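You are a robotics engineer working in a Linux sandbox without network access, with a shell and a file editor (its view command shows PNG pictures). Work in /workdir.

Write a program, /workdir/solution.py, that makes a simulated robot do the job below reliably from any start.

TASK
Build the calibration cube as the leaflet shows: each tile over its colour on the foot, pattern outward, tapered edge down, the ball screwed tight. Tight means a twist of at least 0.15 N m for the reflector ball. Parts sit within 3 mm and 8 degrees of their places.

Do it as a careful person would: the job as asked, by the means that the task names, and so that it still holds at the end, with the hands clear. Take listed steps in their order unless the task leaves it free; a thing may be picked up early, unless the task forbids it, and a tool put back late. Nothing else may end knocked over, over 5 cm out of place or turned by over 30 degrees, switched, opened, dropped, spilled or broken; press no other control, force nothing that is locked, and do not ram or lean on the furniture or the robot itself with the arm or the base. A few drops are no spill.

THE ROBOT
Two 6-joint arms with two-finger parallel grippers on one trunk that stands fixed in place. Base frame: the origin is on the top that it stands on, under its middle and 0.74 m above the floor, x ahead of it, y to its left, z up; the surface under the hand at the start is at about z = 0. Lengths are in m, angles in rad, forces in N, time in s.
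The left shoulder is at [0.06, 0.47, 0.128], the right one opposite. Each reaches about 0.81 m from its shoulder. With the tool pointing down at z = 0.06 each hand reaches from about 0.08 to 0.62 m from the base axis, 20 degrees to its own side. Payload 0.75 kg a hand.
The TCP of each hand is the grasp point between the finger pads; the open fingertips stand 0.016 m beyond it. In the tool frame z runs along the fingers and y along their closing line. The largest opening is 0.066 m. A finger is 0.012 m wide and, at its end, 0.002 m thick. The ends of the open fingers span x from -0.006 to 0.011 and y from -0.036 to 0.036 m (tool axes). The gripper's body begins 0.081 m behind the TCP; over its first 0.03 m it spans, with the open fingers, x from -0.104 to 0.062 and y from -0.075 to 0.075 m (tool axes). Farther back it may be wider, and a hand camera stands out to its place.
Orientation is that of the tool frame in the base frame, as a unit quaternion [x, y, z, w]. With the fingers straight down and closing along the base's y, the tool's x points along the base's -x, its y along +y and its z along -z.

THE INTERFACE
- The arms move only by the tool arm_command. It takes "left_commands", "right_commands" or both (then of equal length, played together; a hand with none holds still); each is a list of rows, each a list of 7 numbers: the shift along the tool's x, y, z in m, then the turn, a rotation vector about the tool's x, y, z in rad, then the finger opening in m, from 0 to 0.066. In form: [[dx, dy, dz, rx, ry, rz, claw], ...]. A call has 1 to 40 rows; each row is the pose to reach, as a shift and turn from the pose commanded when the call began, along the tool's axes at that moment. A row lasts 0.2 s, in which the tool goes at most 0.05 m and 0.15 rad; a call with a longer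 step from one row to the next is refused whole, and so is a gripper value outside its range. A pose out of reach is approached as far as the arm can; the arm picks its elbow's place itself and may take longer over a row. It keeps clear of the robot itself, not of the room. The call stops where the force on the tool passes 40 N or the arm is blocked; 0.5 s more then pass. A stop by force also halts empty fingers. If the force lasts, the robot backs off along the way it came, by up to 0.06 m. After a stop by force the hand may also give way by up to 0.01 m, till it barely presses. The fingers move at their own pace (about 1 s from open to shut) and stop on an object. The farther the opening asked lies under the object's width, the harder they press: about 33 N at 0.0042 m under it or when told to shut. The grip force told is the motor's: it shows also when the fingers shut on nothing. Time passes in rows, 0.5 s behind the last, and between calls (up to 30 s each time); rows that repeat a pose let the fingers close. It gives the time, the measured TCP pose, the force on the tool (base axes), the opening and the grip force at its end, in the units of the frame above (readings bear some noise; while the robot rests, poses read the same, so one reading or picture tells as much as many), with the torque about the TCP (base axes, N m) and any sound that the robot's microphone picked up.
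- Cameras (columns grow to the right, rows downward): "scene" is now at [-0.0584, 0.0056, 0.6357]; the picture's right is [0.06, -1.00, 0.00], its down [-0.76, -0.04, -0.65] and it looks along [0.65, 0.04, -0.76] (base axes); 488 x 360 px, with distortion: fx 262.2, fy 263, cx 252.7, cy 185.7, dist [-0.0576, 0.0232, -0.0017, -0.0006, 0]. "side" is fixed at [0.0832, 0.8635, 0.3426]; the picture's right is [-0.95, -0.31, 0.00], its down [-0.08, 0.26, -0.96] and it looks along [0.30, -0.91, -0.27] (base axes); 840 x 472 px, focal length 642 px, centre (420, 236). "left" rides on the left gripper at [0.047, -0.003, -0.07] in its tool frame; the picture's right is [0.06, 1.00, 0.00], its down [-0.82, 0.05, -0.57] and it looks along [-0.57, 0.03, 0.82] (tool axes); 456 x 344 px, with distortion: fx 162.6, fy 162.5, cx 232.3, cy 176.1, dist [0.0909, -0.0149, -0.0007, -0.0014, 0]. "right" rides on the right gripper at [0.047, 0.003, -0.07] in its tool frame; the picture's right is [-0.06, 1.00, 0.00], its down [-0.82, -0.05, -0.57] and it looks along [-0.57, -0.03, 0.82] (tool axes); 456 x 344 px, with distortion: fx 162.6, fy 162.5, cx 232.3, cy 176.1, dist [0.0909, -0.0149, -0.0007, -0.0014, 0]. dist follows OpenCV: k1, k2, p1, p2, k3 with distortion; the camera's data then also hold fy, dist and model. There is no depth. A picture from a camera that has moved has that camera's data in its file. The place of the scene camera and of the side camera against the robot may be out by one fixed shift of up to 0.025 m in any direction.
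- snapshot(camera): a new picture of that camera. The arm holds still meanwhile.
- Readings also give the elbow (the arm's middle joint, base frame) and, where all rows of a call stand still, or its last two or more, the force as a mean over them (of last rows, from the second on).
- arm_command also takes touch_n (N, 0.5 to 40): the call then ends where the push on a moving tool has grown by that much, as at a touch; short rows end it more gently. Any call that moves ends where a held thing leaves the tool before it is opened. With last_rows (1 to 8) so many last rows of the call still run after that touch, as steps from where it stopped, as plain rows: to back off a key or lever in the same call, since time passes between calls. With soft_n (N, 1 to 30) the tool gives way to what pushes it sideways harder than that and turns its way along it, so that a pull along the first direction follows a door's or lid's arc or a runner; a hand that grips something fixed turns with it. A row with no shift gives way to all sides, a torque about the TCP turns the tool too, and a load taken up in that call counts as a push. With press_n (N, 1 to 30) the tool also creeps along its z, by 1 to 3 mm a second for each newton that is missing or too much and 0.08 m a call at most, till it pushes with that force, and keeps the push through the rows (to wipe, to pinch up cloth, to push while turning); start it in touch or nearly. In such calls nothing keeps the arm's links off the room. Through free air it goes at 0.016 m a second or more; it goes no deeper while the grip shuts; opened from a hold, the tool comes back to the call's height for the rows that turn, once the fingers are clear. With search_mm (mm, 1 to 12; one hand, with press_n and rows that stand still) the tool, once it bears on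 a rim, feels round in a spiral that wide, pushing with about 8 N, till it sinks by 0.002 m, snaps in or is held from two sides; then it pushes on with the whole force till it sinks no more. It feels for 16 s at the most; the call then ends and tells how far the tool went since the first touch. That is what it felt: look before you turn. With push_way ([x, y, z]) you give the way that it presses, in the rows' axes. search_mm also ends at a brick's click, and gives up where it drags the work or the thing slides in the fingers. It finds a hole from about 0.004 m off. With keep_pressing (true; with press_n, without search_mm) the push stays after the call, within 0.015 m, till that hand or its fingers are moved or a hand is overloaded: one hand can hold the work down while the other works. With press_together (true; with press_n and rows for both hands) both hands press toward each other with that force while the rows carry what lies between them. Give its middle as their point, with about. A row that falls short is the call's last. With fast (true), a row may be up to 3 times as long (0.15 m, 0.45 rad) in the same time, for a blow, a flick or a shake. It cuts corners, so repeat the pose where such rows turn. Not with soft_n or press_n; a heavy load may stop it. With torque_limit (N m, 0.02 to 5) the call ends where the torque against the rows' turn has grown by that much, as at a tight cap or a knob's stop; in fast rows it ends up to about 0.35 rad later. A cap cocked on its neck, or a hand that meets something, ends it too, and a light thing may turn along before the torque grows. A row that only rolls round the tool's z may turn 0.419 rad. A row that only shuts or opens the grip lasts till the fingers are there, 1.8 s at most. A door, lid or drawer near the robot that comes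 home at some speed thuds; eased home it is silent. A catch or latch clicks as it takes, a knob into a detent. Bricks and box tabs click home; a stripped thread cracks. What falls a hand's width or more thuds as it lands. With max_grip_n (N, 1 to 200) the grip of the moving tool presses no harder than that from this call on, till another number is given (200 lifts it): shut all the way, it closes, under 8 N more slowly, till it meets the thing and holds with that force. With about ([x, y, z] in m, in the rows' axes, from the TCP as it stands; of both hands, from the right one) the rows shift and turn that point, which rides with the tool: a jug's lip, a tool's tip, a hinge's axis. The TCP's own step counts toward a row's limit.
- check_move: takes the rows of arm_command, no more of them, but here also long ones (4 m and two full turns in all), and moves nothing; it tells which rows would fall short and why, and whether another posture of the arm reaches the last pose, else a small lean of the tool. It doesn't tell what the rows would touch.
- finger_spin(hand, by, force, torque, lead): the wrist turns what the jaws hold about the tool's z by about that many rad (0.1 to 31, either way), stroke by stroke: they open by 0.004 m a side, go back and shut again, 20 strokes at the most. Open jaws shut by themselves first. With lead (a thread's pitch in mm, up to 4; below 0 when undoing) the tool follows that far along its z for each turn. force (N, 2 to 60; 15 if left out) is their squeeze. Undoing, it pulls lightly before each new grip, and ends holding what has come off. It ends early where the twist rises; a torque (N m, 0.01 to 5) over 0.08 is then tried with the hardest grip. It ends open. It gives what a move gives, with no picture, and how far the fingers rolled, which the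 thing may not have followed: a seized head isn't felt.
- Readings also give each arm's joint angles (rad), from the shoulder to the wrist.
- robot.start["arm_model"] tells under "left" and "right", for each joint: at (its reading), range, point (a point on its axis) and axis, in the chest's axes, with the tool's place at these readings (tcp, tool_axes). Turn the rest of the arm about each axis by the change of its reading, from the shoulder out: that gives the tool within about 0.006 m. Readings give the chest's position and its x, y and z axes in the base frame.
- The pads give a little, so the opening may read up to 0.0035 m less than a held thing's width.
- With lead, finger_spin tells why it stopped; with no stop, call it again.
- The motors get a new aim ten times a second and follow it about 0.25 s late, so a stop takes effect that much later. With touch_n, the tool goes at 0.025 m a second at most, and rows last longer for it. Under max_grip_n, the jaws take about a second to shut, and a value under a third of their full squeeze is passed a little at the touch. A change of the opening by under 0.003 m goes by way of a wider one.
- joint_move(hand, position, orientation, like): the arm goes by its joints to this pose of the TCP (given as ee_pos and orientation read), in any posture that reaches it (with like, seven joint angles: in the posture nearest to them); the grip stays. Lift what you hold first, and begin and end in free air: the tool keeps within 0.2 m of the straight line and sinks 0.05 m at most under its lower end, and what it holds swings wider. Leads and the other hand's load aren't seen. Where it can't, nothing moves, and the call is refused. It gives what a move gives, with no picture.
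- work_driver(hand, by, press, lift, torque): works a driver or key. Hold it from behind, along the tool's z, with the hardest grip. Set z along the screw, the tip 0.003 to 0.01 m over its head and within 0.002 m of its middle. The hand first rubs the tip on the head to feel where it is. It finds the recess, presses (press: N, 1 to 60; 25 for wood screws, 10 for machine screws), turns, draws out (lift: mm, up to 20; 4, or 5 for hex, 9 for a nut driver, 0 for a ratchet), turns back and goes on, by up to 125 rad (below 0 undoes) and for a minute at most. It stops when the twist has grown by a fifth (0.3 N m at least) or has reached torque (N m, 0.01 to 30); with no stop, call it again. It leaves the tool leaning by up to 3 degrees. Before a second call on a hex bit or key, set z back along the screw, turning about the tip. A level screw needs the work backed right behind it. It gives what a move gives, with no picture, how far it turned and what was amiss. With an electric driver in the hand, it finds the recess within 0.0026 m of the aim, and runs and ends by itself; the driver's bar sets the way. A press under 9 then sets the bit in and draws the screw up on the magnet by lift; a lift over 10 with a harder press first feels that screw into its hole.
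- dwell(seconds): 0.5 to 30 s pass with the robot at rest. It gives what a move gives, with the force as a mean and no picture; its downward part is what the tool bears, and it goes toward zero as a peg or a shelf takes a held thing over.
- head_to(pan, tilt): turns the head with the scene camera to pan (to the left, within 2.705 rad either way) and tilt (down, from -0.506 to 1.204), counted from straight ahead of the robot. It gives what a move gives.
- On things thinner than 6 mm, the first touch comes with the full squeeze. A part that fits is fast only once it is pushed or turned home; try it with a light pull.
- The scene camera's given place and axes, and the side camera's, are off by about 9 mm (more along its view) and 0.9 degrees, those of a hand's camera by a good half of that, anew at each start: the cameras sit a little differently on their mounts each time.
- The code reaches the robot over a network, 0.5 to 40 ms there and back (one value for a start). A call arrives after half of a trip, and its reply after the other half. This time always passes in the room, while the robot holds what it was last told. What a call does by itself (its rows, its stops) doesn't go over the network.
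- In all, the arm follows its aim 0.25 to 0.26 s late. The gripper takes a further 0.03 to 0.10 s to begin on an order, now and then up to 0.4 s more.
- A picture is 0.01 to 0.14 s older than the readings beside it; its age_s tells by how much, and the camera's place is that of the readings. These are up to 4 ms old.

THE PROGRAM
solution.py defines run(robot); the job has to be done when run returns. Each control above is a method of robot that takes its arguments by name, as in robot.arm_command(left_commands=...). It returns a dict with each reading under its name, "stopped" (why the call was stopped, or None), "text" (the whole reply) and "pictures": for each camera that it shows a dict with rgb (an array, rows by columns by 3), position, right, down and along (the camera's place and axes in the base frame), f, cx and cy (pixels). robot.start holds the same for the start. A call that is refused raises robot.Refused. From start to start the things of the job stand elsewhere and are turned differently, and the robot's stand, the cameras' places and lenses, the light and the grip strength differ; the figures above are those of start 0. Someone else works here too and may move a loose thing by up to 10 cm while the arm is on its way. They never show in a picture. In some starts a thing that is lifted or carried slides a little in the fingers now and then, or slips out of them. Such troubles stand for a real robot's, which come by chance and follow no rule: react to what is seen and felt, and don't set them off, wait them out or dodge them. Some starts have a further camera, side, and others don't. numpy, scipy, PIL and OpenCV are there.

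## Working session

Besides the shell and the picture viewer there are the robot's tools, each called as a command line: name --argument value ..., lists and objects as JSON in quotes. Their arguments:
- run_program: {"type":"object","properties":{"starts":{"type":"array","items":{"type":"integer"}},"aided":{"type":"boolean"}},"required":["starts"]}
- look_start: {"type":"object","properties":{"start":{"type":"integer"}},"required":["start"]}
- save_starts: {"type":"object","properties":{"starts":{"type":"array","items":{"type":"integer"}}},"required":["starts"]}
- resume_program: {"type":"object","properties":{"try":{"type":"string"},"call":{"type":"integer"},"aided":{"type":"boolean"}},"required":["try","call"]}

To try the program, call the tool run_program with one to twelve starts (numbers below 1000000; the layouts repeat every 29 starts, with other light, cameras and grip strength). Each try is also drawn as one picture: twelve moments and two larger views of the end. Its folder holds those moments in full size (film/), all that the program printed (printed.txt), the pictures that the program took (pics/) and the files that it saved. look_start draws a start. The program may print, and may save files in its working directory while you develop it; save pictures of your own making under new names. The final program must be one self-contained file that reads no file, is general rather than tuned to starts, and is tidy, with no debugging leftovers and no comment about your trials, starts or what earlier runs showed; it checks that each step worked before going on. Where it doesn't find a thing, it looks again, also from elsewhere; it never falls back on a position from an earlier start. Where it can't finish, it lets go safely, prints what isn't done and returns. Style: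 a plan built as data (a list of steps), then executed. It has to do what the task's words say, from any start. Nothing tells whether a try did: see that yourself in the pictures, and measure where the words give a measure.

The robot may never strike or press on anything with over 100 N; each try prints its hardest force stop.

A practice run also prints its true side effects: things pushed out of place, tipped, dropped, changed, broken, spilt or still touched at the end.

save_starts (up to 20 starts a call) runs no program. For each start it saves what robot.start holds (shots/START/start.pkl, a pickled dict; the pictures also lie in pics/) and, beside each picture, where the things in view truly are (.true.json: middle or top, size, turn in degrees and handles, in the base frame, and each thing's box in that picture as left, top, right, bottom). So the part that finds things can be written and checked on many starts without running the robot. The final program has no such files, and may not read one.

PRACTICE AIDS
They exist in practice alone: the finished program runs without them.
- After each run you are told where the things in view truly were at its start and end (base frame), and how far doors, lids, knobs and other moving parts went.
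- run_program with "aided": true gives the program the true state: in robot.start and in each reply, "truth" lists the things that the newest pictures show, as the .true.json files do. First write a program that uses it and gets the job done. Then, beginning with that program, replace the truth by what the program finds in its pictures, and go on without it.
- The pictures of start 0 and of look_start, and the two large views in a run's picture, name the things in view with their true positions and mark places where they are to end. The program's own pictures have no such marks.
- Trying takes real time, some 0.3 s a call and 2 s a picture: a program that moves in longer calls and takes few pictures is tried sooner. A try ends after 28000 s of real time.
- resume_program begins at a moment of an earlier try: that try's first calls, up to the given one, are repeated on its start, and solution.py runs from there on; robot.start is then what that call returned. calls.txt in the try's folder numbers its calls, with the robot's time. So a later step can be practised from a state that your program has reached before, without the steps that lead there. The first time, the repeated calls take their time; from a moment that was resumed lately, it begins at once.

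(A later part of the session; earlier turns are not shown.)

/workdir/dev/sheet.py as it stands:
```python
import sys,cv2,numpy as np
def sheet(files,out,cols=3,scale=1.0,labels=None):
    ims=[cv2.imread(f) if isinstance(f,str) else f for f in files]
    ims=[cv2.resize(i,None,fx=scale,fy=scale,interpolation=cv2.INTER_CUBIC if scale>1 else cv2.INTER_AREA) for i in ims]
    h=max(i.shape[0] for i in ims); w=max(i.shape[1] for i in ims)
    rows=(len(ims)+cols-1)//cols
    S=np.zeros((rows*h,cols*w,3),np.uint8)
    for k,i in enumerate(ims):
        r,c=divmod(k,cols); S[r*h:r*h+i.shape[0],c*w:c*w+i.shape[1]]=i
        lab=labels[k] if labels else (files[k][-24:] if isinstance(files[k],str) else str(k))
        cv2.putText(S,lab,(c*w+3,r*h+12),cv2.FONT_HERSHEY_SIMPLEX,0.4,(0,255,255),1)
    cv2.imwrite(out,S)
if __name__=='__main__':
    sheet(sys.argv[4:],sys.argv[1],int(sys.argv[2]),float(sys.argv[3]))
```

```bash
cd /workdir; cat src/70_job.py src/80_plan.py
```

```text
# ---------------------------------------------------------------- the job

APPROACH = 0.07                         # the hand comes to a part from this far back along its fingers
NUDGES = np.array([(0, 0), (0, 0), (0.7, 0), (-0.7, 0), (0, 0.7), (0, -0.7)]) * MM
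NUT_GRASP = shift(z=0.0065) @ DOWN @ shift(-0.001, 0, -0.014)      # the nut almost on the wrist's axis
NUT_OPENING = 0.036
STROKE = 3.0
TIGHT = 0.27                            # N m: the task's 0.15 and a margin for the wrist's friction


class Job(World):
    """The steps of the plan, and the moves that they are made of."""

    # ------------------------------------------------------------ getting about

    def travel(self, arm, goal):
        """Takes the shortest of a few ways to a posture that keeps clear of everything."""
        for other in self.arms:
            if other is not arm and goal is not arm.parked:
                self.park(other)
        scene = [*self.cube(), *self.around(), (LOW, STILL)]

        def room(joints):
            return clearances(arm.shape(joints), scene)

        def clear(way):
            return all((room(joints) > needed).all() for start, end in zip(way, way[1:])
                       for joints in np.linspace(start, end, int(np.abs(end - start).max() / 0.06) + 2)[1:])

        needed = np.minimum(room(arm.aim), room(goal)) - 0.005
        ways = [[arm.aim, *out, *back[::-1], goal] for out, back in product(arm.ways_out(arm.aim), arm.ways_out(goal))]
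        ways.sort(key=lambda way: np.linalg.norm(np.diff(way, axis=0)[:, :5], axis=1).sum())
        way = next(filter(clear, ways), None)
        if way is None:
            raise Trouble(f"the {arm.side} arm has no free way")
        arm.follow(way[1:])

    def park(self, arm):
        if norm(arm.aim - arm.parked) > 0.01:
            self.travel(arm, arm.parked)

    def cost(self, arm, tool, away, opening, near, but=None):
        """What speaks against coming straight to a tool pose. The hand may come close to the scene `near` only."""
        first = arm.posture(away)
        last = None if first is None else arm.posture(tool, first)
        if last is None:
            return np.inf
        points = np.vstack([carry(nudged(tool, share * gap(tool, away)), hand_skin(opening)) for share in (0, 0.3, 1)])
        others = self.around(but) + ([] if any(model is FOOT for model, _ in near) else self.cube())
        room = clearances(points, others, 0.02)[:-1]
        if room.min() < 0.003 or clearances(points, near, 0.002).min() < 0:
            return np.inf
        return max(arm.strain(first), arm.strain(last)) + ((0.02 - room.min()) / 0.007) ** 2

    def lowest(self, part, hold):
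        """The height over its seat to which a part held like this is lowered."""
        tips = np.vstack([solid.corners for solid in finger_model(part.width)])
        return max(part.guard - carry(inv(hold), tips)[:, 2].min(), -0.003)

    def best_seat(self, arm, part, hold):
        """The cost of the best of the turns in which a part fits its seat, and that turn."""
        options = []
        for spin in part.turns():
            tool = self.seat(part) @ spin @ inv(hold)
            options.append((self.cost(arm, shift(z=max(self.lowest(part, hold), 0)) @ tool, shift(z=part.over) @ tool,
                                      part.opening, self.cube(), part), spin))
        return min(options, key=lambda option: option[0])

    def choose(self, part, setting):
        """The best arm and grasp to pick a part up with, given the cost setting(arm, part, hold) of setting it down."""
        best = np.inf, None, None
        for (lean, grasp), arm in product(part.grasps(), self.arms):
            tool = part.pose @ grasp
            if lean >= best[0] or arm.posture(shift(z=0.06) @ tool) is None:
                continue
            cost = lean + self.cost(arm, tool, tool @ shift(z=-APPROACH), part.opening, [(part.with_stand(part.pose), part.pose)], part)
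            if cost < best[0]:
                best = min(best, (cost + setting(arm, part, inv(grasp))[0], arm, grasp), key=lambda option: option[0])
        return best

    # ------------------------------------------------------------ finding things

    def get_ready(self):
        for arm in self.arms:
            arm.follow([*arm.ways_out(arm.aim)[-1], arm.parked])
        for pan in (0, 0.4, -0.4):
            picture = self.overview(pan)
            if self.find_foot(picture):
                break
        else:
            raise Trouble("the foot is not found")
        self.find_leaflet(picture)
        for arm in sorted(self.arms, key=lambda arm: norm(arm.shoulder - self.foot[:3, 3])):
            if not arm.calibrated:
                self.calibrate(arm)
                self.park(arm)
        picture, foot = self.overview(pan), self.foot
        if self.find_foot(picture):
            self.foot, seen_at = foot, self.foot
            self.align_scene_camera(picture, seen_at)
        self.find_leaflet(picture)
        for part in self.parts.values():
            self.find(part, picture, self.scene_camera(picture), part.rests[:1])

    def calibrate(self, arm):
        """Looks at the foot from three sides to learn how far the arm's readings are out."""
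        first = not any(other.calibrated for other in self.arms)
        arm.doubt[6:8, 6:8] += np.eye(2) * 0.03 ** 2 * first
        used, pictures = [], []
        for _ in range(3):
            options = []
            for yaw, lean in product(range(0, 360, 30), (0, 15, 30)):
                tool = self.foot @ turn(z=yaw * DEG) @ turn(y=-lean * DEG) @ shift(z=0.21 + lean * MM) @ DOWN
                sameness = sum(np.exp(-norm(gap(tool, other)[3:]) / 0.5) for other in used)
                options.append((self.cost(arm, tool, tool, WIDE, []) + lean / 100 + 6 * sameness, tool))
            cost, tool = min(options, key=lambda option: option[0])
            if cost == np.inf:
                raise Trouble(f"the {arm.side} hand cannot be brought over the foot")
            self.travel(arm, arm.posture(tool))
            used.append(tool)
            pictures.append(arm.look())
            arm.find_mount(pictures)
            self.sight(arm, picture=pictures[-1])
        if first:
            self.foot = shift(*-arm.bias[6:8]) @ self.foot
            arm.bias[6:8] = 0
        arm.calibrated = True

    def seek(self, part, ruled_out):
        """Looks for a part with the scene camera, and then with the hands from all round."""
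        for arm in self.arms:
            self.park(arm)
        for pan in (0, 0.6, -0.6):
            picture = self.overview(pan)
            if pan == 0:
                self.find_foot(picture)
            if self.find(part, picture, self.scene_camera(picture), part.rests, ruled_out=ruled_out):
                return
        for arm, swing in product(self.arms, (0.5, 1.0, 1.5)):
            self.travel(arm, arm.parked + np.r_[np.sign(arm.shoulder[1]) * (swing + 0.18), 0, 0, 0, 0, -arm.parked[5]])
            ahead = carry(arm.camera, (0, 0, 0.4))[:2]
            if self.find(part, arm.look(), arm.camera, part.rests, (ahead, 0.25), ruled_out):
                return
        raise Trouble(f"the {part.name} is not found")

    # ------------------------------------------------------------ picking up

    def fetch(self, part):
        """Goes to a part, wherever it is by then, and picks it up; gives the arm that holds it."""
        ruled_out = []
        for _ in range(6):
            if part.pose is None:
                self.seek(part, ruled_out)
            cost, arm, grasp = self.choose(part, self.best_seat)
            if cost == np.inf:
                raise Trouble(f"no hand can take the {part.name} from where it lies")
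            planned, arm.opening = part.pose, part.opening
            self.travel(arm, arm.posture(planned @ grasp @ shift(z=-APPROACH)))
            if not self.locate(arm, part, spread((10, 10, 4), (1, 1, 6)), (40, 25, 14, 7, 3)):
                if not self.find(part, arm.look(), arm.camera, part.rests[:1], (planned[:2, 3], 0.04)) or not self.locate(
                        arm, part, spread((6, 6, 4), (1, 1, 6)), (25, 14, 7, 3)):
                    ruled_out.append(carry(planned, part.skin.mean(0)))
                    part.pose = None
                    continue
            moved = gap(planned, part.pose)
            if norm(moved[:3]) < 0.015 and norm(moved[3:]) < 15 * DEG:
                self.pick(arm, part, grasp)
                return arm
        raise Trouble(f"the {part.name} is not found")

    def pick(self, arm, part, grasp):
        for back, doubt in ((0.04, spread(2, 0.7)), (0.004, spread(1.5, 0.5))):
            arm.glide(part.pose @ grasp @ shift(z=-back))
            if not self.locate(arm, part, doubt):
                part.pose = None
                raise Trouble(f"the {part.name} is no longer before the fingers")
        self.settle(arm, part.pose @ grasp)
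        off = as_step(inv(part.pose @ grasp) @ arm.tool)
        arm.grip(0, max_grip_n=200)
        lay, part.pose = part.pose, None
        if abs(arm.width - part.width) > 0.003:
            raise Trouble(f"the fingers did not shut on the {part.name} as they should")
        if part.stand and tilt_of(lay) < 0.5:
            self.fixtures.append((part.stand, lay))
        arm.held, part.hold = part, inv(grasp @ step(off * [1, 0, 1, 0, 1, 0]))
        arm.glide(shift(z=0.025) @ arm.tool)
        arm.go(shift(z=0.035) @ arm.tool, pace=0.012)

    def settle(self, arm, tool):
        for _ in range(4):
            arm.glide(tool)
            if norm(gap(tool, arm.tool)[:3]) < 1.5 * MM:
                return

    # ------------------------------------------------------------ fitting

    def bring(self, arm, spin, height, nudge=(0, 0), free=True):
        """Brings the held part to a height over its seat; gives where it is then seen, from that seat."""
        part = arm.held
        arm.glide(shift(*nudge, height) @ self.seat(part) @ spin @ inv(part.hold), free)
        self.sight(arm)
        return gap(self.seat(part) @ spin, arm.tool @ part.hold)

    def thread(self, arm, spin, rim, floor):
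        """Lines the held part up just over a rim and lowers it past that, down to about `floor`."""
        for nudge in NUDGES:
            for _ in range(4):
                miss = self.bring(arm, spin, rim + 0.005)
                if norm(miss[:2]) < 0.8 * MM:
                    break
            height, limit = rim + 0.005, rim - 0.0018
            while True:
                height = self.bring(arm, spin, max(height - 0.01, floor()), nudge, free=False)[2]
                if height < floor() + 0.0045:
                    return
                if height > limit:
                    break
                limit, nudge = height - 0.0015, (0, 0)
        raise Trouble(f"the {arm.held.name} does not go in")

    def insert(self, arm, part):
        cost, spin = self.best_seat(arm, part, part.hold)
        if cost == np.inf:
            raise Trouble(f"the {part.name} cannot be brought to its seat as it is held")
        self.travel(arm, arm.posture(shift(z=part.over) @ self.seat(part) @ spin @ inv(part.hold)))
        self.sight(arm)
        for height in np.arange(part.over - 0.01, part.rims[0] + 0.012, -0.04):
            self.bring(arm, spin, height)
        for rim, lower in zip(part.rims, part.rims[1:]):
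            self.thread(arm, spin, rim, lambda: lower + 0.005)
        self.thread(arm, spin, part.rims[-1], lambda: self.lowest(part, part.hold))

    def let_go(self, arm, opening):
        arm.held = None
        arm.grip(opening)
        arm.go(arm.tool @ shift(z=-0.03), pace=0.005)
        arm.go(arm.tool @ shift(z=-0.02), pace=0.01)

    def check(self, arm, part):
        off = self.sight(arm, part)
        if off is None or norm(off[:3]) > 2.5 * MM or norm(off[3:]) > 6 * DEG:
            raise Trouble(f"the {part.name} is not seen in its seat")
        part.built = True

    def mount(self, name):
        part = self.parts[name]
        arm = next((arm for arm in self.arms if arm.held is part), None) or self.fetch(part)
        self.insert(arm, part)
        self.let_go(arm, part.opening)
        self.check(arm, part)

    # ------------------------------------------------------------ screwing

    def screwing_pose(self, arm, ball):
        """The tool round the ball's nut, with the wrist wound back for a stroke."""
        tool = self.seat(ball) @ NUT_GRASP
        joints = arm.posture(tool, arm.aim if norm(arm.tool[:3, 3] - tool[:3, 3]) < 0.02 else None)
        if joints is None:
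            return None
        return self.seat(ball) @ turn(z=STROKE / 2 - joints[5]) @ NUT_GRASP

    def follow_ball(self, arm, ball):
        off = self.sight(arm, ball)
        if off is None or norm(off[:2]) > 2.5 * MM:
            raise Trouble("the ball is not seen on the rod")
        ball.seat = ball.seat @ shift(z=off[2])

    def tighten(self):
        ball = self.parts["ball"]
        options = []
        for arm in self.arms:
            tool = self.screwing_pose(arm, ball)
            if tool is not None:
                sweep = (tool @ turn(z=angle) for angle in np.linspace(0, STROKE, 5))
                options.append((max(self.cost(arm, T, shift(z=0.05) @ T, NUT_OPENING, self.cube()) for T in sweep), arm, tool))
        cost, arm, tool = min(options, key=lambda option: option[0], default=(np.inf, None, None))
        if cost == np.inf:
            raise Trouble("no hand reaches the ball from above")
        arm.opening = NUT_OPENING
        self.travel(arm, arm.posture(shift(z=0.05) @ tool))
        self.follow_ball(arm, ball)
        arm.glide(shift(z=0.04) @ self.screwing_pose(arm, ball))
        for _ in range(25):
            self.follow_ball(arm, ball)
            self.settle(arm, self.screwing_pose(arm, ball))
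            arm.grip(0, max_grip_n=200)
            if abs(arm.width - ball.width) > 0.003:
                raise Trouble("the fingers did not shut on the ball's nut")
            arm.go(shift(z=-0.005) @ arm.tool_at(arm.aim))
            start = arm.aim[5]
            tight = arm.roll(STROKE, torque_limit=0.2) and self.wind_up(arm)
            if tight:
                self.let_go(arm, NUT_OPENING)
                self.follow_ball(arm, ball)
                return
            arm.grip(NUT_OPENING)
            arm.roll(arm.aim[5] - start)
        raise Trouble("the ball does not get tight")

    def wind_up(self, arm):
        """Bears down, so that the foot stays put, and turns on bit by bit till the twist is enough."""
        arm.go(shift(z=-0.01) @ arm.tool)
        for _ in range(30):
            arm.roll(0.04, rest=3)
            if arm.reply[arm.side + "_torque"][2] > TIGHT:
                return True
        return False

    # ------------------------------------------------------------ ending

    def recover(self):
        """Brings the hands out of whatever they were at."""
        for arm in self.arms:
            if arm.held and arm.width < arm.held.width - 0.008:
                arm.held = None
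            if norm(arm.aim - arm.parked) > 0.01 and arm.tool[2, 3] < 0.2:
                if not arm.held:
                    arm.grip(WIDE)
                arm.go(shift(z=0.05) @ arm.tool, pace=0.005)

    def stand_clear(self):
        for arm in self.arms:
            self.park(arm)


# ---------------------------------------------------------------- the plan

PLAN = [
    ("find the parts", Job.get_ready),
    ("put the frame on the foot", Job.mount, "frame"),
    ("slide the green tile in", Job.mount, "green tile"),
    ("slide the red tile in", Job.mount, "red tile"),
    ("slide the yellow tile in", Job.mount, "yellow tile"),
    ("slide the blue tile in", Job.mount, "blue tile"),
    ("put the lid on", Job.mount, "lid"),
    ("set the ball on the rod", Job.mount, "ball"),
    ("screw the ball tight", Job.tighten),
    ("take the hands away", Job.stand_clear),
]
ATTEMPTS = 3


def run(robot):
    job = Job(robot)
    for done, (title, action, *arguments) in enumerate(PLAN):
        for _ in range(ATTEMPTS):
            try:
                action(job, *arguments)
                break
            except (Trouble, robot.Refused) as trouble:
                print(f"Could not {title}: {trouble}.")
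                job.recover()
        else:
            print("Not done:", "; ".join(entry[0] for entry in PLAN[done:]))
            return
    print("The cube is built.")
```

```bash
cd /workdir; cat dev/dbg.py; cat dev/e_glide.py; cat dev/vis.py; cat dev/t_plan.py; ls runs | tail -5; ls dev
```

```text
import pickle as _pk, time as _time, traceback as _tb
np.set_printoptions(precision=1, suppress=True, linewidth=250)
_S=dict(n=0,calls=0,name='',truth={},clock=0,job=None); _LOG=open('log.txt','w',buffering=1)
def log(*a): print(f"[{_S['calls']:4d} {_S['clock']:5.0f}]",*a,file=_LOG)
def mmdeg(v): return np.r_[v[:3]*1000,np.degrees(v[3:6])]
def pp(T): return None if T is None else mmdeg(as_step(T))
class _Robot:
    def __init__(s,r): s._r=r; s.start=r.start; s.Refused=r.Refused; s.seen(r.start)
    def seen(s,r):
        for t in r.get('truth') or []:
            old=_S['truth'].get(t['name']); _S['truth'][t['name']]=t
            if old is None or norm(np.array(old['centre'])-t['centre'])>.0025 or abs(old['tilt']-t['tilt'])>3: log('      TRUTH',t['name'],t['centre'],'yaw',t['yaw'],'tilt',t['tilt'])
            else: _S['truth'][t['name']]=old
    def __getattr__(s,name):
        def call(**k):
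            r=getattr(s._r,name)(**k); _S['calls']+=1; _S['clock']=r.get('clock',_S['clock']); s.seen(r)
            heard=[l for l in r['text'].split('\n') if 'heard' in l or 'sound' in l]
            if r.get('stopped') or heard: log('   !!',name,r.get('stopped'),heard)
            if name=='snapshot':
                p=dict(r['pictures'][k['camera']]); _S['n']+=1; _S['name']=f"s{_S['n']:03d}"
                cv2.imwrite(_S['name']+'.jpg',np.asarray(p.pop('rgb'))[...,::-1],[cv2.IMWRITE_JPEG_QUALITY,97,cv2.IMWRITE_JPEG_SAMPLING_FACTOR,cv2.IMWRITE_JPEG_SAMPLING_FACTOR_444])
                _pk.dump(dict(pic=p,truth=r.get('truth'),state=_state(_S['job']),camera=k['camera'],calls=_S['calls']),open(_S['name']+'.pkl','wb'))
            return r
        return call
def _state(J):
    A=lambda a:{k:(v.name if k=='held' and v else v) for k,v in vars(a).items() if k not in('robot','reply')}
    names={id(m):n for n,m in dict(TRUNK=TRUNK,ARM_BASE=ARM_BASE,LEAFLET=LEAFLET,HOLDER=HOLDER).items()}
    return dict(arms=[A(a) for a in J.arms],parts={n:dict(pose=p.pose,hold=p.hold,built=p.built,seat=p.seat) for n,p in J.parts.items()},foot=J.foot,play=J.play,eye=J.eye,fixtures=[(names[id(m)],T) for m,T in J.fixtures])
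def _restore(J,st):
    J.foot,J.play,J.eye=st['foot'],st['play'],st['eye']; J.fixtures=[(globals()[n],T) for n,T in st['fixtures']]
    for n,d in st['parts'].items(): vars(J.parts[n]).update(d)
    for a,d in zip(J.arms,st['arms']): vars(a).update(d); a.held=J.parts.get(d['held'])
def overlay(pic,scene,count):
    im=(255*(pic.rgb[...,::-1]/255)**0.7).astype(np.uint8)
    for k in range(count):
        P,n,at,ok=trace(pic,scene,k,3)
        uv=pic.project(carry(scene[k][1],P)); m=np.abs((uv*n).sum(1)-at)
        for p,o,e in zip(uv,ok,m):
            cv2.circle(im,tuple(int(round(c*16)) for c in p),14,(0,255,0) if o and e<1.3 else (0,0,255) if not o else (255,0,255),-1,cv2.LINE_AA,4)
    cv2.imwrite('o'+_S['name'][1:]+'.jpg',im,[1,80])
_fit=fit
def fit(views,prior,*a,**k):
    r=_fit(views,prior,*a,**k); overlay(*views(r.x)[-1])
    log('     fit',_S['name'],*[f'{a}/{b}' for a,b in zip(r.agreeing,r.expected)],*[mmdeg(r.x[i:i+6]) for i in range(0,len(r.x)-5,6)])
    return r
def _hook(cls,name,after=None,before=None):
    f=getattr(cls,name)
    def g(s,*a,**k):
        if before: log(name,*before(s,*a,**k))
        try: r=f(s,*a,**k)
        except Trouble as e: log('  TROUBLE in',name,e); raise
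        if after: log(' ',name,*after(r,s,*a,**k))
        return r
    setattr(cls,name,g); return f,g
def _F(a): r=a.reply; return ['F',r[a.side+'_wrist_force'],'Mz',r[a.side+'_torque'][2],'w',round(a.width*1000,1)]
_hook(Job,'bring',lambda r,s,arm,spin,h,nudge=(0,0),free=True:[round(h*1000,1),'' if free else 'guided','seen',mmdeg(r),*_F(arm)])
_hook(Job,'choose',lambda r,s,p,*a:[p.name,round(r[0],1),r[1] and r[1].side,pp(r[2]) if r[1] else '','lean',r[1] and round(tilt_of(r[2]@inv(DOWN))/DEG)])
_hook(Job,'find',lambda r,s,p,*a,**k:[p.name,pp(p.pose)])
_hook(Job,'find_foot',lambda r,s,*a:[r,pp(s.foot)])
_hook(Job,'calibrate',lambda r,s,a:[a.side,'bias',a.bias[:6]/DEG,a.bias[6:]*1000,'foot',pp(s.foot)])
_hook(Job,'settle',lambda r,s,a,T:[mmdeg(as_step(inv(T)@a.tool))])
_hook(Job,'pick',lambda r,s,a,p,g:[p.name,*_F(a)])
_hook(Job,'check',lambda r,s,a,p:[p.name,'OK'])
_hook(Job,'follow_ball',lambda r,s,a,p:[round(p.seat[2,3]*1000,1),'foot',pp(s.foot)])
_hook(Job,'travel',lambda r,s,a,q:[a.side,np.round(q/DEG)])
_hook(Job,'recover',None,lambda s:[])
_hook(Arm,'roll',lambda r,a,ang,*x,**k:[round(ang,2),'J6',round(a.joints[5],3),'lag',round((a.aim[5]-a.joints[5])*1000),'z',round(a.tool[2,3]*1000,1),*_F(a)])
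def _step(k,title,action):
    def go(J,*a):
        log('=====',k,title); _pk.dump(dict(state=_state(J),calls=_S['calls']),open(f'step{k}_{_S["calls"]}.pkl','wb')); return action(J,*a)
    return go
PLAN[:]=[(t,_step(k,t,f),*a) for k,(t,f,*a) in enumerate(PLAN)]
_init=Job.__init__
RESUME=None
def _new(s,robot):
    _init(s,robot); _S['job']=s
    if RESUME: 
        _restore(s,RESUME)
        for a in s.arms: a.note(robot.start)
Job.__init__=_new
_run=run
def run(robot):
    try: _run(_Robot(robot))
    except Exception: log(_tb.format_exc()); raise
    log('END cpu',_time.process_time())

def run(robot):
    R0=_Robot(robot); J=Job(R0); L,A=J.arms; rng=np.random.default_rng(1); TIP=shift(0.004,0,0.044)
    for a in J.arms: a.follow([*a.ways_out(a.aim)[-1],a.parked])
    D=np.array([3.5,14,-8,3,3,3])*1e-3
    def glide(T,free,a0,a1,back,n=12,tail=4):
        q=A.posture(T,A.aim); path=[]; start=A.aim
        if back and (A.tool_at(A.aim)[2,3]-T[2,3])<0.006:
            start=A.posture(shift(z=.01)@T,q); path=[A.posture(shift(z=back)@T,q)]*3
        sh=np.r_[np.arange(1,n+1)/n,np.ones(tail)][:,None]; P=start+sh*(q-start)
        P=P+np.linspace(a0,a1,len(P))*D*(-1)**np.arange(len(P))[::-1,None]
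        A.send([*path,*P,q]); lag=A.joints-q
        if free: A.slack=A.slack/(A.slack+1); A.aim=A.aim+A.slack*(A.joints-A.aim)
        return np.r_[mmdeg(gap(T@TIP,A.tool@TIP))[:3],lag*1e3]
    def V(j2,j3,w=2): return np.array([2,j2,j3,w,w,w])
    for name,q0 in [('mid',np.array([48,4,85,13,70,-46])*DEG),('far',np.array([64,25,58,12,75,-31])*DEG)]:
        T0=A.tool_at(q0); T0[2,3]=max(T0[2,3],.22) if A.posture(shift(z=.235-T0[2,3])@T0,q0) is not None else T0[2,3]; log(name,pp(T0))
        for par in [(V(1.3,1.3),V(.8,.8,.8)*[.4,1,1,1,1,1],0),(V(1.3,1.3),V(.8,.8,.8)*[.4,1,1,1,1,1],.014),(V(1.3,2.2),V(.8,1.2,.8)*[.4,1,1,1,1,1],0),(V(1.3,2.2),V(.8,1.2,.8)*[.4,1,1,1,1,1],.014),
                    (V(1.8,2.8,3),V(.6,1,.8)*[.4,1,1,1,1,1],0),(V(0,0),V(0,0,.8)*[.4,1,1,1,1,1],.014),(V(1.3,0,3),V(.8,0,1)*[.4,1,1,1,1,1],.014,8,2)]:
            A.go(shift(z=.02)@T0); A.slack=6; glide(shift(z=.01)@T0,True,*par); E=[]; G=[]
            for k in range(7):
                T=shift(*rng.uniform(-1,1,2)*MM)@T0
                for i in range(2): E.append(glide(T,True,*par))
                G.append(glide(shift(z=-.01)@T,False,*par))
            E=np.array(E[2:]); G=np.array(G[1:]); rms=lambda X:np.sqrt((X[:,:2]**2).sum(1).mean()).round(2)
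            log(par[0][1:4],par[2:],'align',rms(E),'z',E[:,2].mean().round(1),E[:,2].std().round(1),'| down',rms(G),'z',G[:,2].mean().round(1),G[:,2].std().round(1),'lag',G[:,3:].mean(0),'sd',G[:,3:].std(0))
import glob,pickle,os,sys,time,json
_src=''.join(open(f).read() for f in sorted(glob.glob('/workdir/src/[1-9]*.py')))
exec(compile(_src,'/workdir/view/_all.py','exec'),globals()); open('/workdir/view/_all.py','w').write(_src)
sys.path.insert(0,'/workdir/dev')
from sheet import sheet
np.set_printoptions(precision=3,suppress=True,linewidth=190)
def loadp(f):
    d=pickle.load(open(f,'rb')); return Picture(d['pic']),d
def ee(r,h): return pose(r[h+'_ee_pos'],Rotation.from_quat(r[h+'_orientation']).as_matrix())
def mmdeg(v): return np.r_[v[:3]*1000,np.degrees(v[3:6])]
def draw(pic,scene,count=1,zoom=1,gamma=0.7,crop=None,reach=3):
    im=(255*(pic.rgb[...,::-1]/255)**gamma).astype(np.uint8)
    im=cv2.resize(im,None,fx=zoom,fy=zoom,interpolation=cv2.INTER_CUBIC); allp=[]
    for k in range(count):
        P,n,at,ok=trace(pic,scene,k,reach)
        uv=pic.project(carry(scene[k][1],P)); m=np.abs((uv*n).sum(1)-at); allp.append(uv)
        for p,o,e in zip(uv,ok,m):
            cv2.circle(im,tuple(int(round(((c+.5)*zoom-.5)*16)) for c in p),int(16*max(1,zoom*.5)),(0,255,0) if o and e<1.3 else (0,0,255) if not o else (255,0,255),-1,cv2.LINE_AA,4)
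    if crop is True:
        a=np.vstack(allp); crop=(*(a.min(0)-25).clip(0),*(a.max(0)+25)) if len(a) else None
    if crop is not None: im=im[int(crop[1]*zoom):int(crop[3]*zoom),int(crop[0]*zoom):int(crop[2]*zoom)]
    return im
def true_pose(t): return shift(*t['centre'][:2],t['foot_top_z'][0])@turn(z=t['yaw']*DEG)
def truth(s):
    T={}
    for f in glob.glob(f'/workdir/shots/{s%29}/pics/*.true.json'):
        for t in json.load(open(f))['things']: T[t['name']]=t
    return T
def restore(J,st):
    J.foot,J.play,J.eye=st['foot'],st['play'],st['eye']; J.fixtures=[(globals()[n],T) for n,T in st['fixtures']]
    for n,d in st['parts'].items(): vars(J.parts[n]).update(d)
    for a,d in zip(J.arms,st['arms']): vars(a).update(d); a.held=J.parts.get(d['held'])
    return J
class _R: pass
def job(f):
    d=pickle.load(open(glob.glob(f)[0],'rb')); r=_R(); r.start=pickle.load(open('/workdir/shots/0/start.pkl','rb')); J=restore(Job(r),d['state'])
    if 'pic' in d:
        J.pic=Picture(dict(d['pic'],rgb=cv2.imread(glob.glob(f)[0][:-4]+'.jpg')[...,::-1])); J.truth=d['truth']; J.arm=dict(left=J.arms[0],right=J.arms[1]).get(d['camera'])
        if J.arm:
            J.pic.cover(*J.arm.fingers())
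            if J.arm.held: J.pic.cover(J.arm.held.model,inv(J.arm.mount)@J.arm.held.hold)
            J.arm.look=lambda:J.pic
    return J
from vis import *
class R: pass
def world(s):
    r=R(); r.start=pickle.load(open(f'shots/{s}/start.pkl','rb')); J=Job(r); TR=truth(s)
    J.foot=true_pose(TR['target foot'])@turn(z=np.pi/2)
    J.fixtures.append((LEAFLET,true_pose(TR['calibration cube leaflet'])@turn(z=np.pi/2)@shift(-.0965)))
    for n,t in [('frame','cube frame'),('lid','cube lid'),('ball','reflector ball')]: J.parts[n].pose=true_pose(TR[t])
    for c in COLOURS: J.parts[c+' tile'].pose=true_pose(TR[c+' marker tile'])@turn(z=-np.pi/2)
    for a in J.arms:
        a.aim=a.joints=a.parked; a.calibrated=True
        def follow(way,a=a,**k): a.aim=a.joints=way[-1]; a.n=len(way)
        a.follow=follow
    return J
if __name__=='__main__':
  for s in map(int,sys.argv[1:]) if sys.argv[1:] else range(29):
    J=world(s); o=f'{s:2d} '; t=time.time()
    for n in ['frame','green tile','red tile','yellow tile','blue tile','lid','ball']:
        p=J.parts[n]; cost,arm,g=J.choose(p,J.best_seat)
        if arm is None: o+=f'{n[:3]} NONE | '; p.pose=None; p.built=True; continue
        lean=np.degrees(tilt_of(g@inv(DOWN)))*np.sign(-(g[2,0]) or 1)
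        o+=f'{n[:3]} {arm.side[0]} {cost:4.1f} {lean:3.0f}'
        try:
            arm.opening=p.opening; J.travel(arm,arm.posture(p.pose@g@shift(z=-APPROACH))); o+=f' {arm.n}'
            arm.aim=arm.posture(shift(z=.06)@p.pose@g); 
            if p.stand: J.fixtures.append((p.stand,p.pose))
            p.pose=None; p.hold=inv(g); arm.held=p; sp=J.best_seat(arm,p,p.hold)[1]
            J.travel(arm,arm.posture(shift(z=p.over)@J.seat(p)@sp@g)); o+=f'{arm.n}'
            arm.aim=arm.posture(shift(z=max(0,J.lowest(p,p.hold)))@J.seat(p)@sp@g@shift(z=-.05))
        except Trouble as e: o+=' '+str(e)
        p.pose=None; arm.held=None; p.built=True; o+=' | '
    print(o,f'{time.time()-t:.0f}s',flush=True)
019_start2
019_start4
019_start6
020_start4
020_start6
base.py
dbg.py
dbg_old.py
e_fric.py
e_fric2.py
e_glide.py
e_ins.py
e_kin.py
e_park.py
e_spin.py
e_survey.py
e_survey2.py
fingers.py
fric.py
fric2.py
fric3.py
kin0.py
layouts.py
m_key.py
m_kin.py
m_kin2.py
m_tile.py
mk.sh
plot.py
rect.py
sheet.py
t1.py
t2.py
t_leaf.py
t_paint.py
t_plan.py
t_search.py
vis.py
```

View /workdir/start0/pics/000_scene.png

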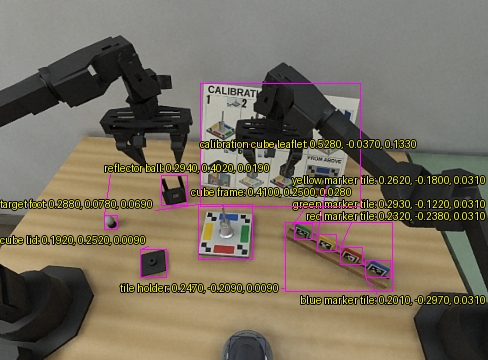

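```bash
cd /workdir; cut -c1-190 runs/019_start4/log.txt | grep -v "fit s" | sed -n 1,140p
```

```text
[   0     0]       TRUTH cube frame [0.302, 0.106, 0.028] yaw -167.0 tilt 0
[   0     0]       TRUTH red marker tile [0.295, -0.336, 0.031] yaw -95.0 tilt 0
[   0     0]       TRUTH green marker tile [0.307, -0.205, 0.031] yaw -95.0 tilt 0
[   0     0]       TRUTH blue marker tile [0.289, -0.402, 0.031] yaw -95.0 tilt 0
[   0     0]       TRUTH yellow marker tile [0.301, -0.271, 0.031] yaw -95.0 tilt 0
[   0     0]       TRUTH cube lid [0.173, 0.195, 0.009] yaw -41.0 tilt 0
[   0     0]       TRUTH reflector ball [0.365, 0.226, 0.019] yaw 111.0 tilt 0
[   0     0]       TRUTH target foot [0.338, -0.072, 0.069] yaw -90.0 tilt 0
[   0     0]       TRUTH calibration cube leaflet [0.593, 0.02, 0.133] yaw -91.0 tilt 0
[   0     0]       TRUTH tile holder [0.298, -0.303, 0.009] yaw -95.0 tilt 0
[   0     0] ===== 0 find the parts
[   4    10]   find_foot True [330.  -69.6   0.    0.    0.    0. ]
[   5    18]   travel right [ 68.  14.  75. -14.  86.  69.]
[   7    26]   travel right [  56.   27.   57.   -1.   96. -126.]
[   9    31]   travel right [ 47.   8.  84.  10.  76. -47.]
[  10    31]   calibrate right bias [ 0.4 -0.1 -0.3  0.4  1.4  2.5] [ 0.   0.  -0.8] foot [330.2 -68.6   0.    0.    0.    0. ]
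[  11    36]   travel right [ 10. -16. 105.   0.  92.  10.]
[  12    40]   travel left [ 50.  12.  84.  21.  62. -47.]
[  14    46]   travel left [ 77.  17.  76. -23.  71.  55.]
[  16    50]   travel left [63.  7. 90. -2. 56.  6.]
[  17    50]   calibrate left bias [-0.2  0.2  0.4  0.2 -3.3 -2.6] [-19.2   2.8   1.4] foot [330.2 -68.6   0.    0.    0.    0. ]
[  18    57]   travel left [-10. -16. 105.   0.  92. -10.]
[  20    58]   find_foot True [330.  -69.6   0.    0.    0.    0. ]
[  20    58]   find frame [294.2 108.8   0.    0.    0.   12. ]
[  20    58]   find blue tile [ 282.7 -399.4    6.     0.     0.   180. ]
[  20    58]   find yellow tile [ 293. -269.    6.    0.    0.  170.]
[  20    58]   find red tile [ 287.9 -333.2    6.     0.     0.   174. ]
[  20    58]   find green tile [ 298.2 -200.1    6.     0.     0.   176. ]
[  20    58]   find lid [164.4 194.6   0.    0.    0.   48. ]
[  20    58]   find ball [356.7 226.5   0.    0.    0.    6. ]
[  20    58] ===== 1 put the frame on the foot
[  20    58]   choose frame 1.1 right [  -0.   -25.    42.2 -116.4  116.4   20.5] lean 20
[  21    86]   travel right [ 61.  39.  58.  13.  68. -47.]
[  30   110]   settle [ 0.9  0.8  0.7 -0.3  0.4 -0.1]
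[  32   116]       TRUTH cube frame [0.3, 0.105, 0.042] yaw -168.0 tilt 1
[  33   117]       TRUTH cube frame [0.299, 0.103, 0.064] yaw -168.0 tilt 2
[  33   117]   pick frame F [1.9, 1.4, -3.6] Mz 0.0 w 58.2
[  34   120]       TRUTH cube frame [0.336, -0.072, 0.186] yaw 180.0 tilt 0
[  34   120]   travel right [ 48.  10.  85.  13.  70. -46.]
[  36   124]       TRUTH cube frame [0.338, -0.072, 0.184] yaw 180.0 tilt 1
[  37   124]   bring 90.0  seen [ 0.1  0.2 95.8  1.  -0.4 -0.3] F [0.4, -0.2, 0.1] Mz 0.0 w 58.2
[  38   129]       TRUTH cube frame [0.338, -0.071, 0.141] yaw -180.0 tilt 0
[  39   129]   bring 50.0  seen [-0.1  0.6 53.3  0.3  0.  -0.2] F [1.0, 1.3, 2.5] Mz -0.03 w 58.2
[  40   133]       TRUTH cube frame [0.336, -0.073, 0.101] yaw -179.0 tilt 1
[  41   133]   bring 14.0  seen [-1.7 -1.1 12.7 -0.2  0.2  0.6] F [-0.7, -0.7, -0.2] Mz -0.01 w 58.2
[  43   137]   bring 14.0  seen [-1.8 -1.7 11.2 -0.5  0.3  0.3] F [-3.2, -2.8, -1.6] Mz -0.04 w 58.2
[  45   142]   bring 14.0  seen [-0.7 -0.3 11.5 -0.3  0.1 -0.2] F [-1.3, -1.5, -0.7] Mz -0.05 w 58.2
[  46   146]       TRUTH cube frame [0.339, -0.069, 0.097] yaw -180.0 tilt 1
[  47   146]   bring 4.0 guided seen [ 1.3  3.3  9.4  0.8 -0.4 -0.2] F [1.0, 1.6, 5.2] Mz 0.04 w 58.2
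[  48   150]       TRUTH cube frame [0.336, -0.073, 0.097] yaw -180.0 tilt 1
[  49   150]   bring 14.0  seen [-2.  -1.2  9.5 -0.3  0.3  0.1] F [-0.3, -0.4, -1.8] Mz -0.02 w 58.2
[  51   155]   bring 14.0  seen [-0.6 -0.9 10.6 -0.3  0.1 -0.2] F [-1.1, -0.1, -1.6] Mz 0.01 w 58.2
[  52   159]       TRUTH cube frame [0.338, -0.071, 0.101] yaw -180.0 tilt 0
[  53   159]   bring 14.0  seen [ 0.2  0.6 13.   0.1  0.1  0. ] F [-0.8, -0.6, -1.5] Mz -0.01 w 58.2
[  54   163]       TRUTH cube frame [0.338, -0.07, 0.097] yaw -180.0 tilt 1
[  55   163]   bring 4.0 guided seen [ 0.5  2.   9.3  0.5 -0.3  0. ] F [0.0, -1.3, 1.8] Mz -0.01 w 58.2
[  56   167]       TRUTH cube frame [0.337, -0.072, 0.099] yaw -180.0 tilt 0
[  57   167]   bring 14.0  seen [-1.  -0.5 10.8 -0.2  0.2 -0. ] F [-1.2, -0.4, -2.0] Mz 0.01 w 58.2
[  59   172]   bring 14.0  seen [ 0.1 -0.8 12.6 -0.3  0.2  0.1] F [0.0, -0.9, -2.3] Mz 0.0 w 58.2
[  60   176]       TRUTH cube frame [0.339, -0.071, 0.097] yaw -180.0 tilt 1
[  61   176]   bring 4.0 guided seen [ 1.4  1.4  9.3  0.5 -0.2 -0.2] F [-1.8, -2.5, 0.1] Mz -0.07 w 58.2
[  62   180]       TRUTH cube frame [0.337, -0.072, 0.1] yaw -180.0 tilt 1
[  63   180]   bring 14.0  seen [-0.5 -0.5 12.1 -0.2  0.3  0. ] F [0.0, 0.4, -2.5] Mz -0.03 w 58.2
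[  64   185]       TRUTH cube frame [0.338, -0.069, 0.098] yaw -180.0 tilt 1
[  65   185]   bring 4.0 guided seen [ 0.7  3.   9.8  0.8 -0.5 -0. ] F [0.3, 0.7, 0.7] Mz -0.02 w 58.2
[  66   189]       TRUTH cube frame [0.337, -0.072, 0.1] yaw -180.0 tilt 0
[  67   189]   bring 14.0  seen [-0.8 -0.3 12.1 -0.2  0.1  0. ] F [-0.2, 0.0, -2.9] Mz -0.04 w 58.2
[  69   193]   bring 14.0  seen [-0.7  0.4 14.4  0.2  0.1  0.2] F [-1.4, -0.9, -1.1] Mz -0.01 w 58.2
[  70   198]       TRUTH cube frame [0.339, -0.07, 0.098] yaw -180.0 tilt 1
[  71   198]   bring 4.0 guided seen [ 1.2  2.6 10.2  0.7 -0.6  0. ] F [-0.7, -1.8, -0.3] Mz -0.04 w 58.2
[  72   202]       TRUTH cube frame [0.338, -0.072, 0.101] yaw 180.0 tilt 0
[  73   202]   bring 14.0  seen [ 0.6 -0.2 12.7 -0.2  0.1 -0.4] F [1.6, 0.1, -1.9] Mz 0.06 w 58.2
[  74   206]       TRUTH cube frame [0.339, -0.07, 0.098] yaw -180.0 tilt 1
[  75   206]   bring 4.0 guided seen [ 1.6  2.5 10.1  0.9 -0.6  0.1] F [1.0, 0.5, 0.1] Mz 0.03 w 58.2
[  75   206] recover
[  76   210]       TRUTH cube frame [0.338, -0.07, 0.141] yaw -179.0 tilt 1
[  76   210] ===== 1 put the frame on the foot
[  77   211]       TRUTH cube frame [0.338, -0.071, 0.182] yaw -180.0 tilt 1
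[  77   211]   travel right [ 48.  10.  85.  14.  70. -48.]
[  80   215]   bring 90.0  seen [ 1.   1.7 93.8  0.6 -0.3  0.1] F [0.9, 1.3, 0.4] Mz -0.01 w 58.2
[  81   220]       TRUTH cube frame [0.337, -0.071, 0.142] yaw -180.0 tilt 0
[  82   220]   bring 50.0  seen [-0.8  1.1 54.1  0.3 -0.3 -0. ] F [1.8, 2.3, 1.5] Mz 0.03 w 58.2
[  83   224]       TRUTH cube frame [0.338, -0.072, 0.102] yaw -180.0 tilt 0
[  84   224]   bring 14.0  seen [ 0.2 -0.1 14.3  0.1 -0.2  0. ] F [0.3, 0.6, 1.3] Mz 0.05 w 58.2
[  85   229]       TRUTH cube frame [0.338, -0.072, 0.094] yaw -180.0 tilt 0
[  86   229]   bring 4.0 guided seen [-0.2 -0.5  6.2  0.   0.  -0.2] F [-1.2, -0.6, -0.3] Mz 0.02 w 58.2
[  87   233]       TRUTH cube frame [0.338, -0.072, 0.088] yaw -180.0 tilt 0
[  88   233]   bring -3.0 guided seen [ 0.5  0.3  0.2  0.3 -0.4 -0. ] F [-1.4, -2.2, 3.1] Mz -0.02 w 58.2
[  92   237]   check frame OK
[  92   237] ===== 2 slide the green tile in
[  92   237]   choose green tile 2.9 right [  -4.    0.   44. -180.    0.    0.] lean 0
[  93   242]   travel right [ 48.   4. 107.  -0.  68.  49.]
[  95   242]   find green tile [ 301.2 -200.7    6.     0.     0.   174. ]
[ 101   254]   settle [ 0.1 -0.2 -0.8 -0.2 -0.   0.1]
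[ 103   260]       TRUTH green marker tile [0.305, -0.208, 0.05] yaw -95.0 tilt 1
[ 104   261]       TRUTH green marker tile [0.304, -0.21, 0.079] yaw -95.0 tilt 2
[ 104   261]   pick green tile F [0.7, 0.9, -3.9] Mz 0.01 w 42.4
[ 105   266]       TRUTH green marker tile [0.339, -0.1, 0.178] yaw -1.0 tilt 0
[ 105   266]   travel right [ 54.  22.  67.  -0.  91. -38.]
[ 107   270]       TRUTH green marker tile [0.34, -0.098, 0.169] yaw 0.0 tilt 0
[ 108   270]   bring 75.0  seen [ 1.2 -0.9 77.1 -0.1 -0.3  0.2] F [-2.4, -4.1, -1.5] Mz 0.02 w 42.4
[ 109   275]       TRUTH green marker tile [0.339, -0.096, 0.146] yaw 0.0 tilt 0
[ 110   275]   bring 55.0  seen [ 0.2  1.4 54.7  0.1 -0.2  0.1] F [2.9, 2.8, 0.9] Mz 0.01 w 42.4
[ 112   279]   bring 55.0  seen [-0.3 -1.1 53.5 -0.1  0.1  0.1] F [-0.3, -2.3, -2.2] Mz 0.03 w 42.4
[ 114   283]   bring 55.0  seen [-0.3 -1.6 55.  -0.3  0.3 -0. ] F [-2.6, -4.0, -2.1] Mz 0.01 w 42.4
[ 115   288]       TRUTH green marker tile [0.338, -0.097, 0.142] yaw 0.0 tilt 0
[ 116   288]   bring 55.0  seen [ 0.1 -0.1 50.4 -0.1 -0.1 -0.3] F [-1.5, -3.1, -1.8] Mz 0.0 w 42.4
[ 117   292]       TRUTH green marker tile [0.338, -0.096, 0.136] yaw 0.0 tilt 0
[ 118   292]   bring 45.0 guided seen [-0.3  0.5 44.1  0.  -0.1 -0.2] F [-0.4, 0.0, 0.4] Mz 0.01 w 42.4
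[ 119   296]       TRUTH green marker tile [0.339, -0.095, 0.128] yaw 0.0 tilt 1
[ 120   296]   bring 34.1 guided seen [ 1.   1.7 36.   1.6 -0.7 -0.2] F [0.4, 0.6, 0.5] Mz 0.02 w 42.4
[ 121   300]       TRUTH green marker tile [0.339, -0.096, 0.119] yaw 0.0 tilt 1
[ 122   300]   bring 26.0 guided seen [ 0.  -0.3 26.9 -1.1  0.4 -0.2] F [-1.3, -1.2, -1.1] Mz -0.02 w 42.4
[ 123   305]       TRUTH green marker tile [0.339, -0.096, 0.11] yaw 0.0 tilt 1
[ 124   305]   bring 21.8 guided seen [ 0.9  0.1 18.  -0.3 -0.1 -0.2] F [1.6, 1.9, 0.1] Mz 0.03 w 42.4
[ 125   306]       TRUTH green marker tile [0.339, -0.097, 0.091] yaw 0.0 tilt 0
[ 128   309]   check green tile OK
[ 128   309] ===== 3 slide the red tile in
[ 128   309]   choose red tile 4.6 right [  -4.    0.   44. -180.    0.    0.] lean 0
[ 129   313]   travel right [ 30. -13. 125.  -0.  66.  34.]
[ 131   313]   find red tile [ 289.4 -332.8    6.     0.     0.   174. ]
[ 137   326]   settle [ 0.9 -0.1 -0.5  0.2  0.2  0.3]
[ 139   331]       TRUTH red marker tile [0.292, -0.338, 0.052] yaw -94.0 tilt 1
[ 139   331]       TRUTH blue marker tile [0.285, -0.402, 0.031] yaw -95.0 tilt 0
[ 139   331]       TRUTH yellow marker tile [0.297, -0.271, 0.031] yaw -96.0 tilt 0
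[ 139   331]       TRUTH tile holder [0.294, -0.303, 0.009] yaw -95.0 tilt 0
[ 140   332]       TRUTH red marker tile [0.289, -0.34, 0.083] yaw -94.0 tilt 1
[ 140   332]   pick red tile F [1.4, -0.6, -2.5] Mz 0.0 w 42.4
[ 141   336]       TRUTH red marker tile [0.315, -0.075, 0.177] yaw -90.0 tilt 1
[ 141   336]   travel right [58. 23. 65. -0. 91. 55.]
[ 143   340]       TRUTH red marker tile [0.315, -0.074, 0.164] yaw -90.0 tilt 1
[ 144   340]   bring 75.0  seen [ 1.8 -2.6 72.3 -0.9 -0.2  0. ] F [-1.7, -2.6, -3.3] Mz -0.01 w 42.4
[ 145   345]       TRUTH red marker tile [0.313, -0.071, 0.146] yaw -90.0 tilt 0
[ 146   345]   bring 55.0  seen [-0.4  0.9 54.1  0.2 -0.2 -0.3] F [0.1, 0.5, -0.8] Mz -0.02 w 42.4
[ 148   349]   bring 55.0  seen [ 0.8 -1.2 54.9 -0.1 -0.   0.1] F [-1.8, -3.5, -1.8] Mz -0.02 w 42.4
[ 150   353]   bring 55.0  seen [ 0.7 -0.6 55.1 -0.1 -0.1  0.1] F [-1.2, -2.0, -1.7] Mz 0.03 w 42.4
[ 152   358]   bring 55.0  seen [ 0.3  0.1 55.6  0.1 -0.1  0.1] F [0.9, 1.3, 0.4] Mz 0.0 w 42.4
[ 153   362]       TRUTH red marker tile [0.313, -0.072, 0.14] yaw -90.0 tilt 0
[ 154   362]   bring 45.0 guided seen [-0.   0.4 48.1  0.2 -0.1  0. ] F [-1.2, -2.3, -1.0] Mz 0.0 w 42.4
[ 155   366]       TRUTH red marker tile [0.314, -0.071, 0.133] yaw -90.0 tilt 1
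```

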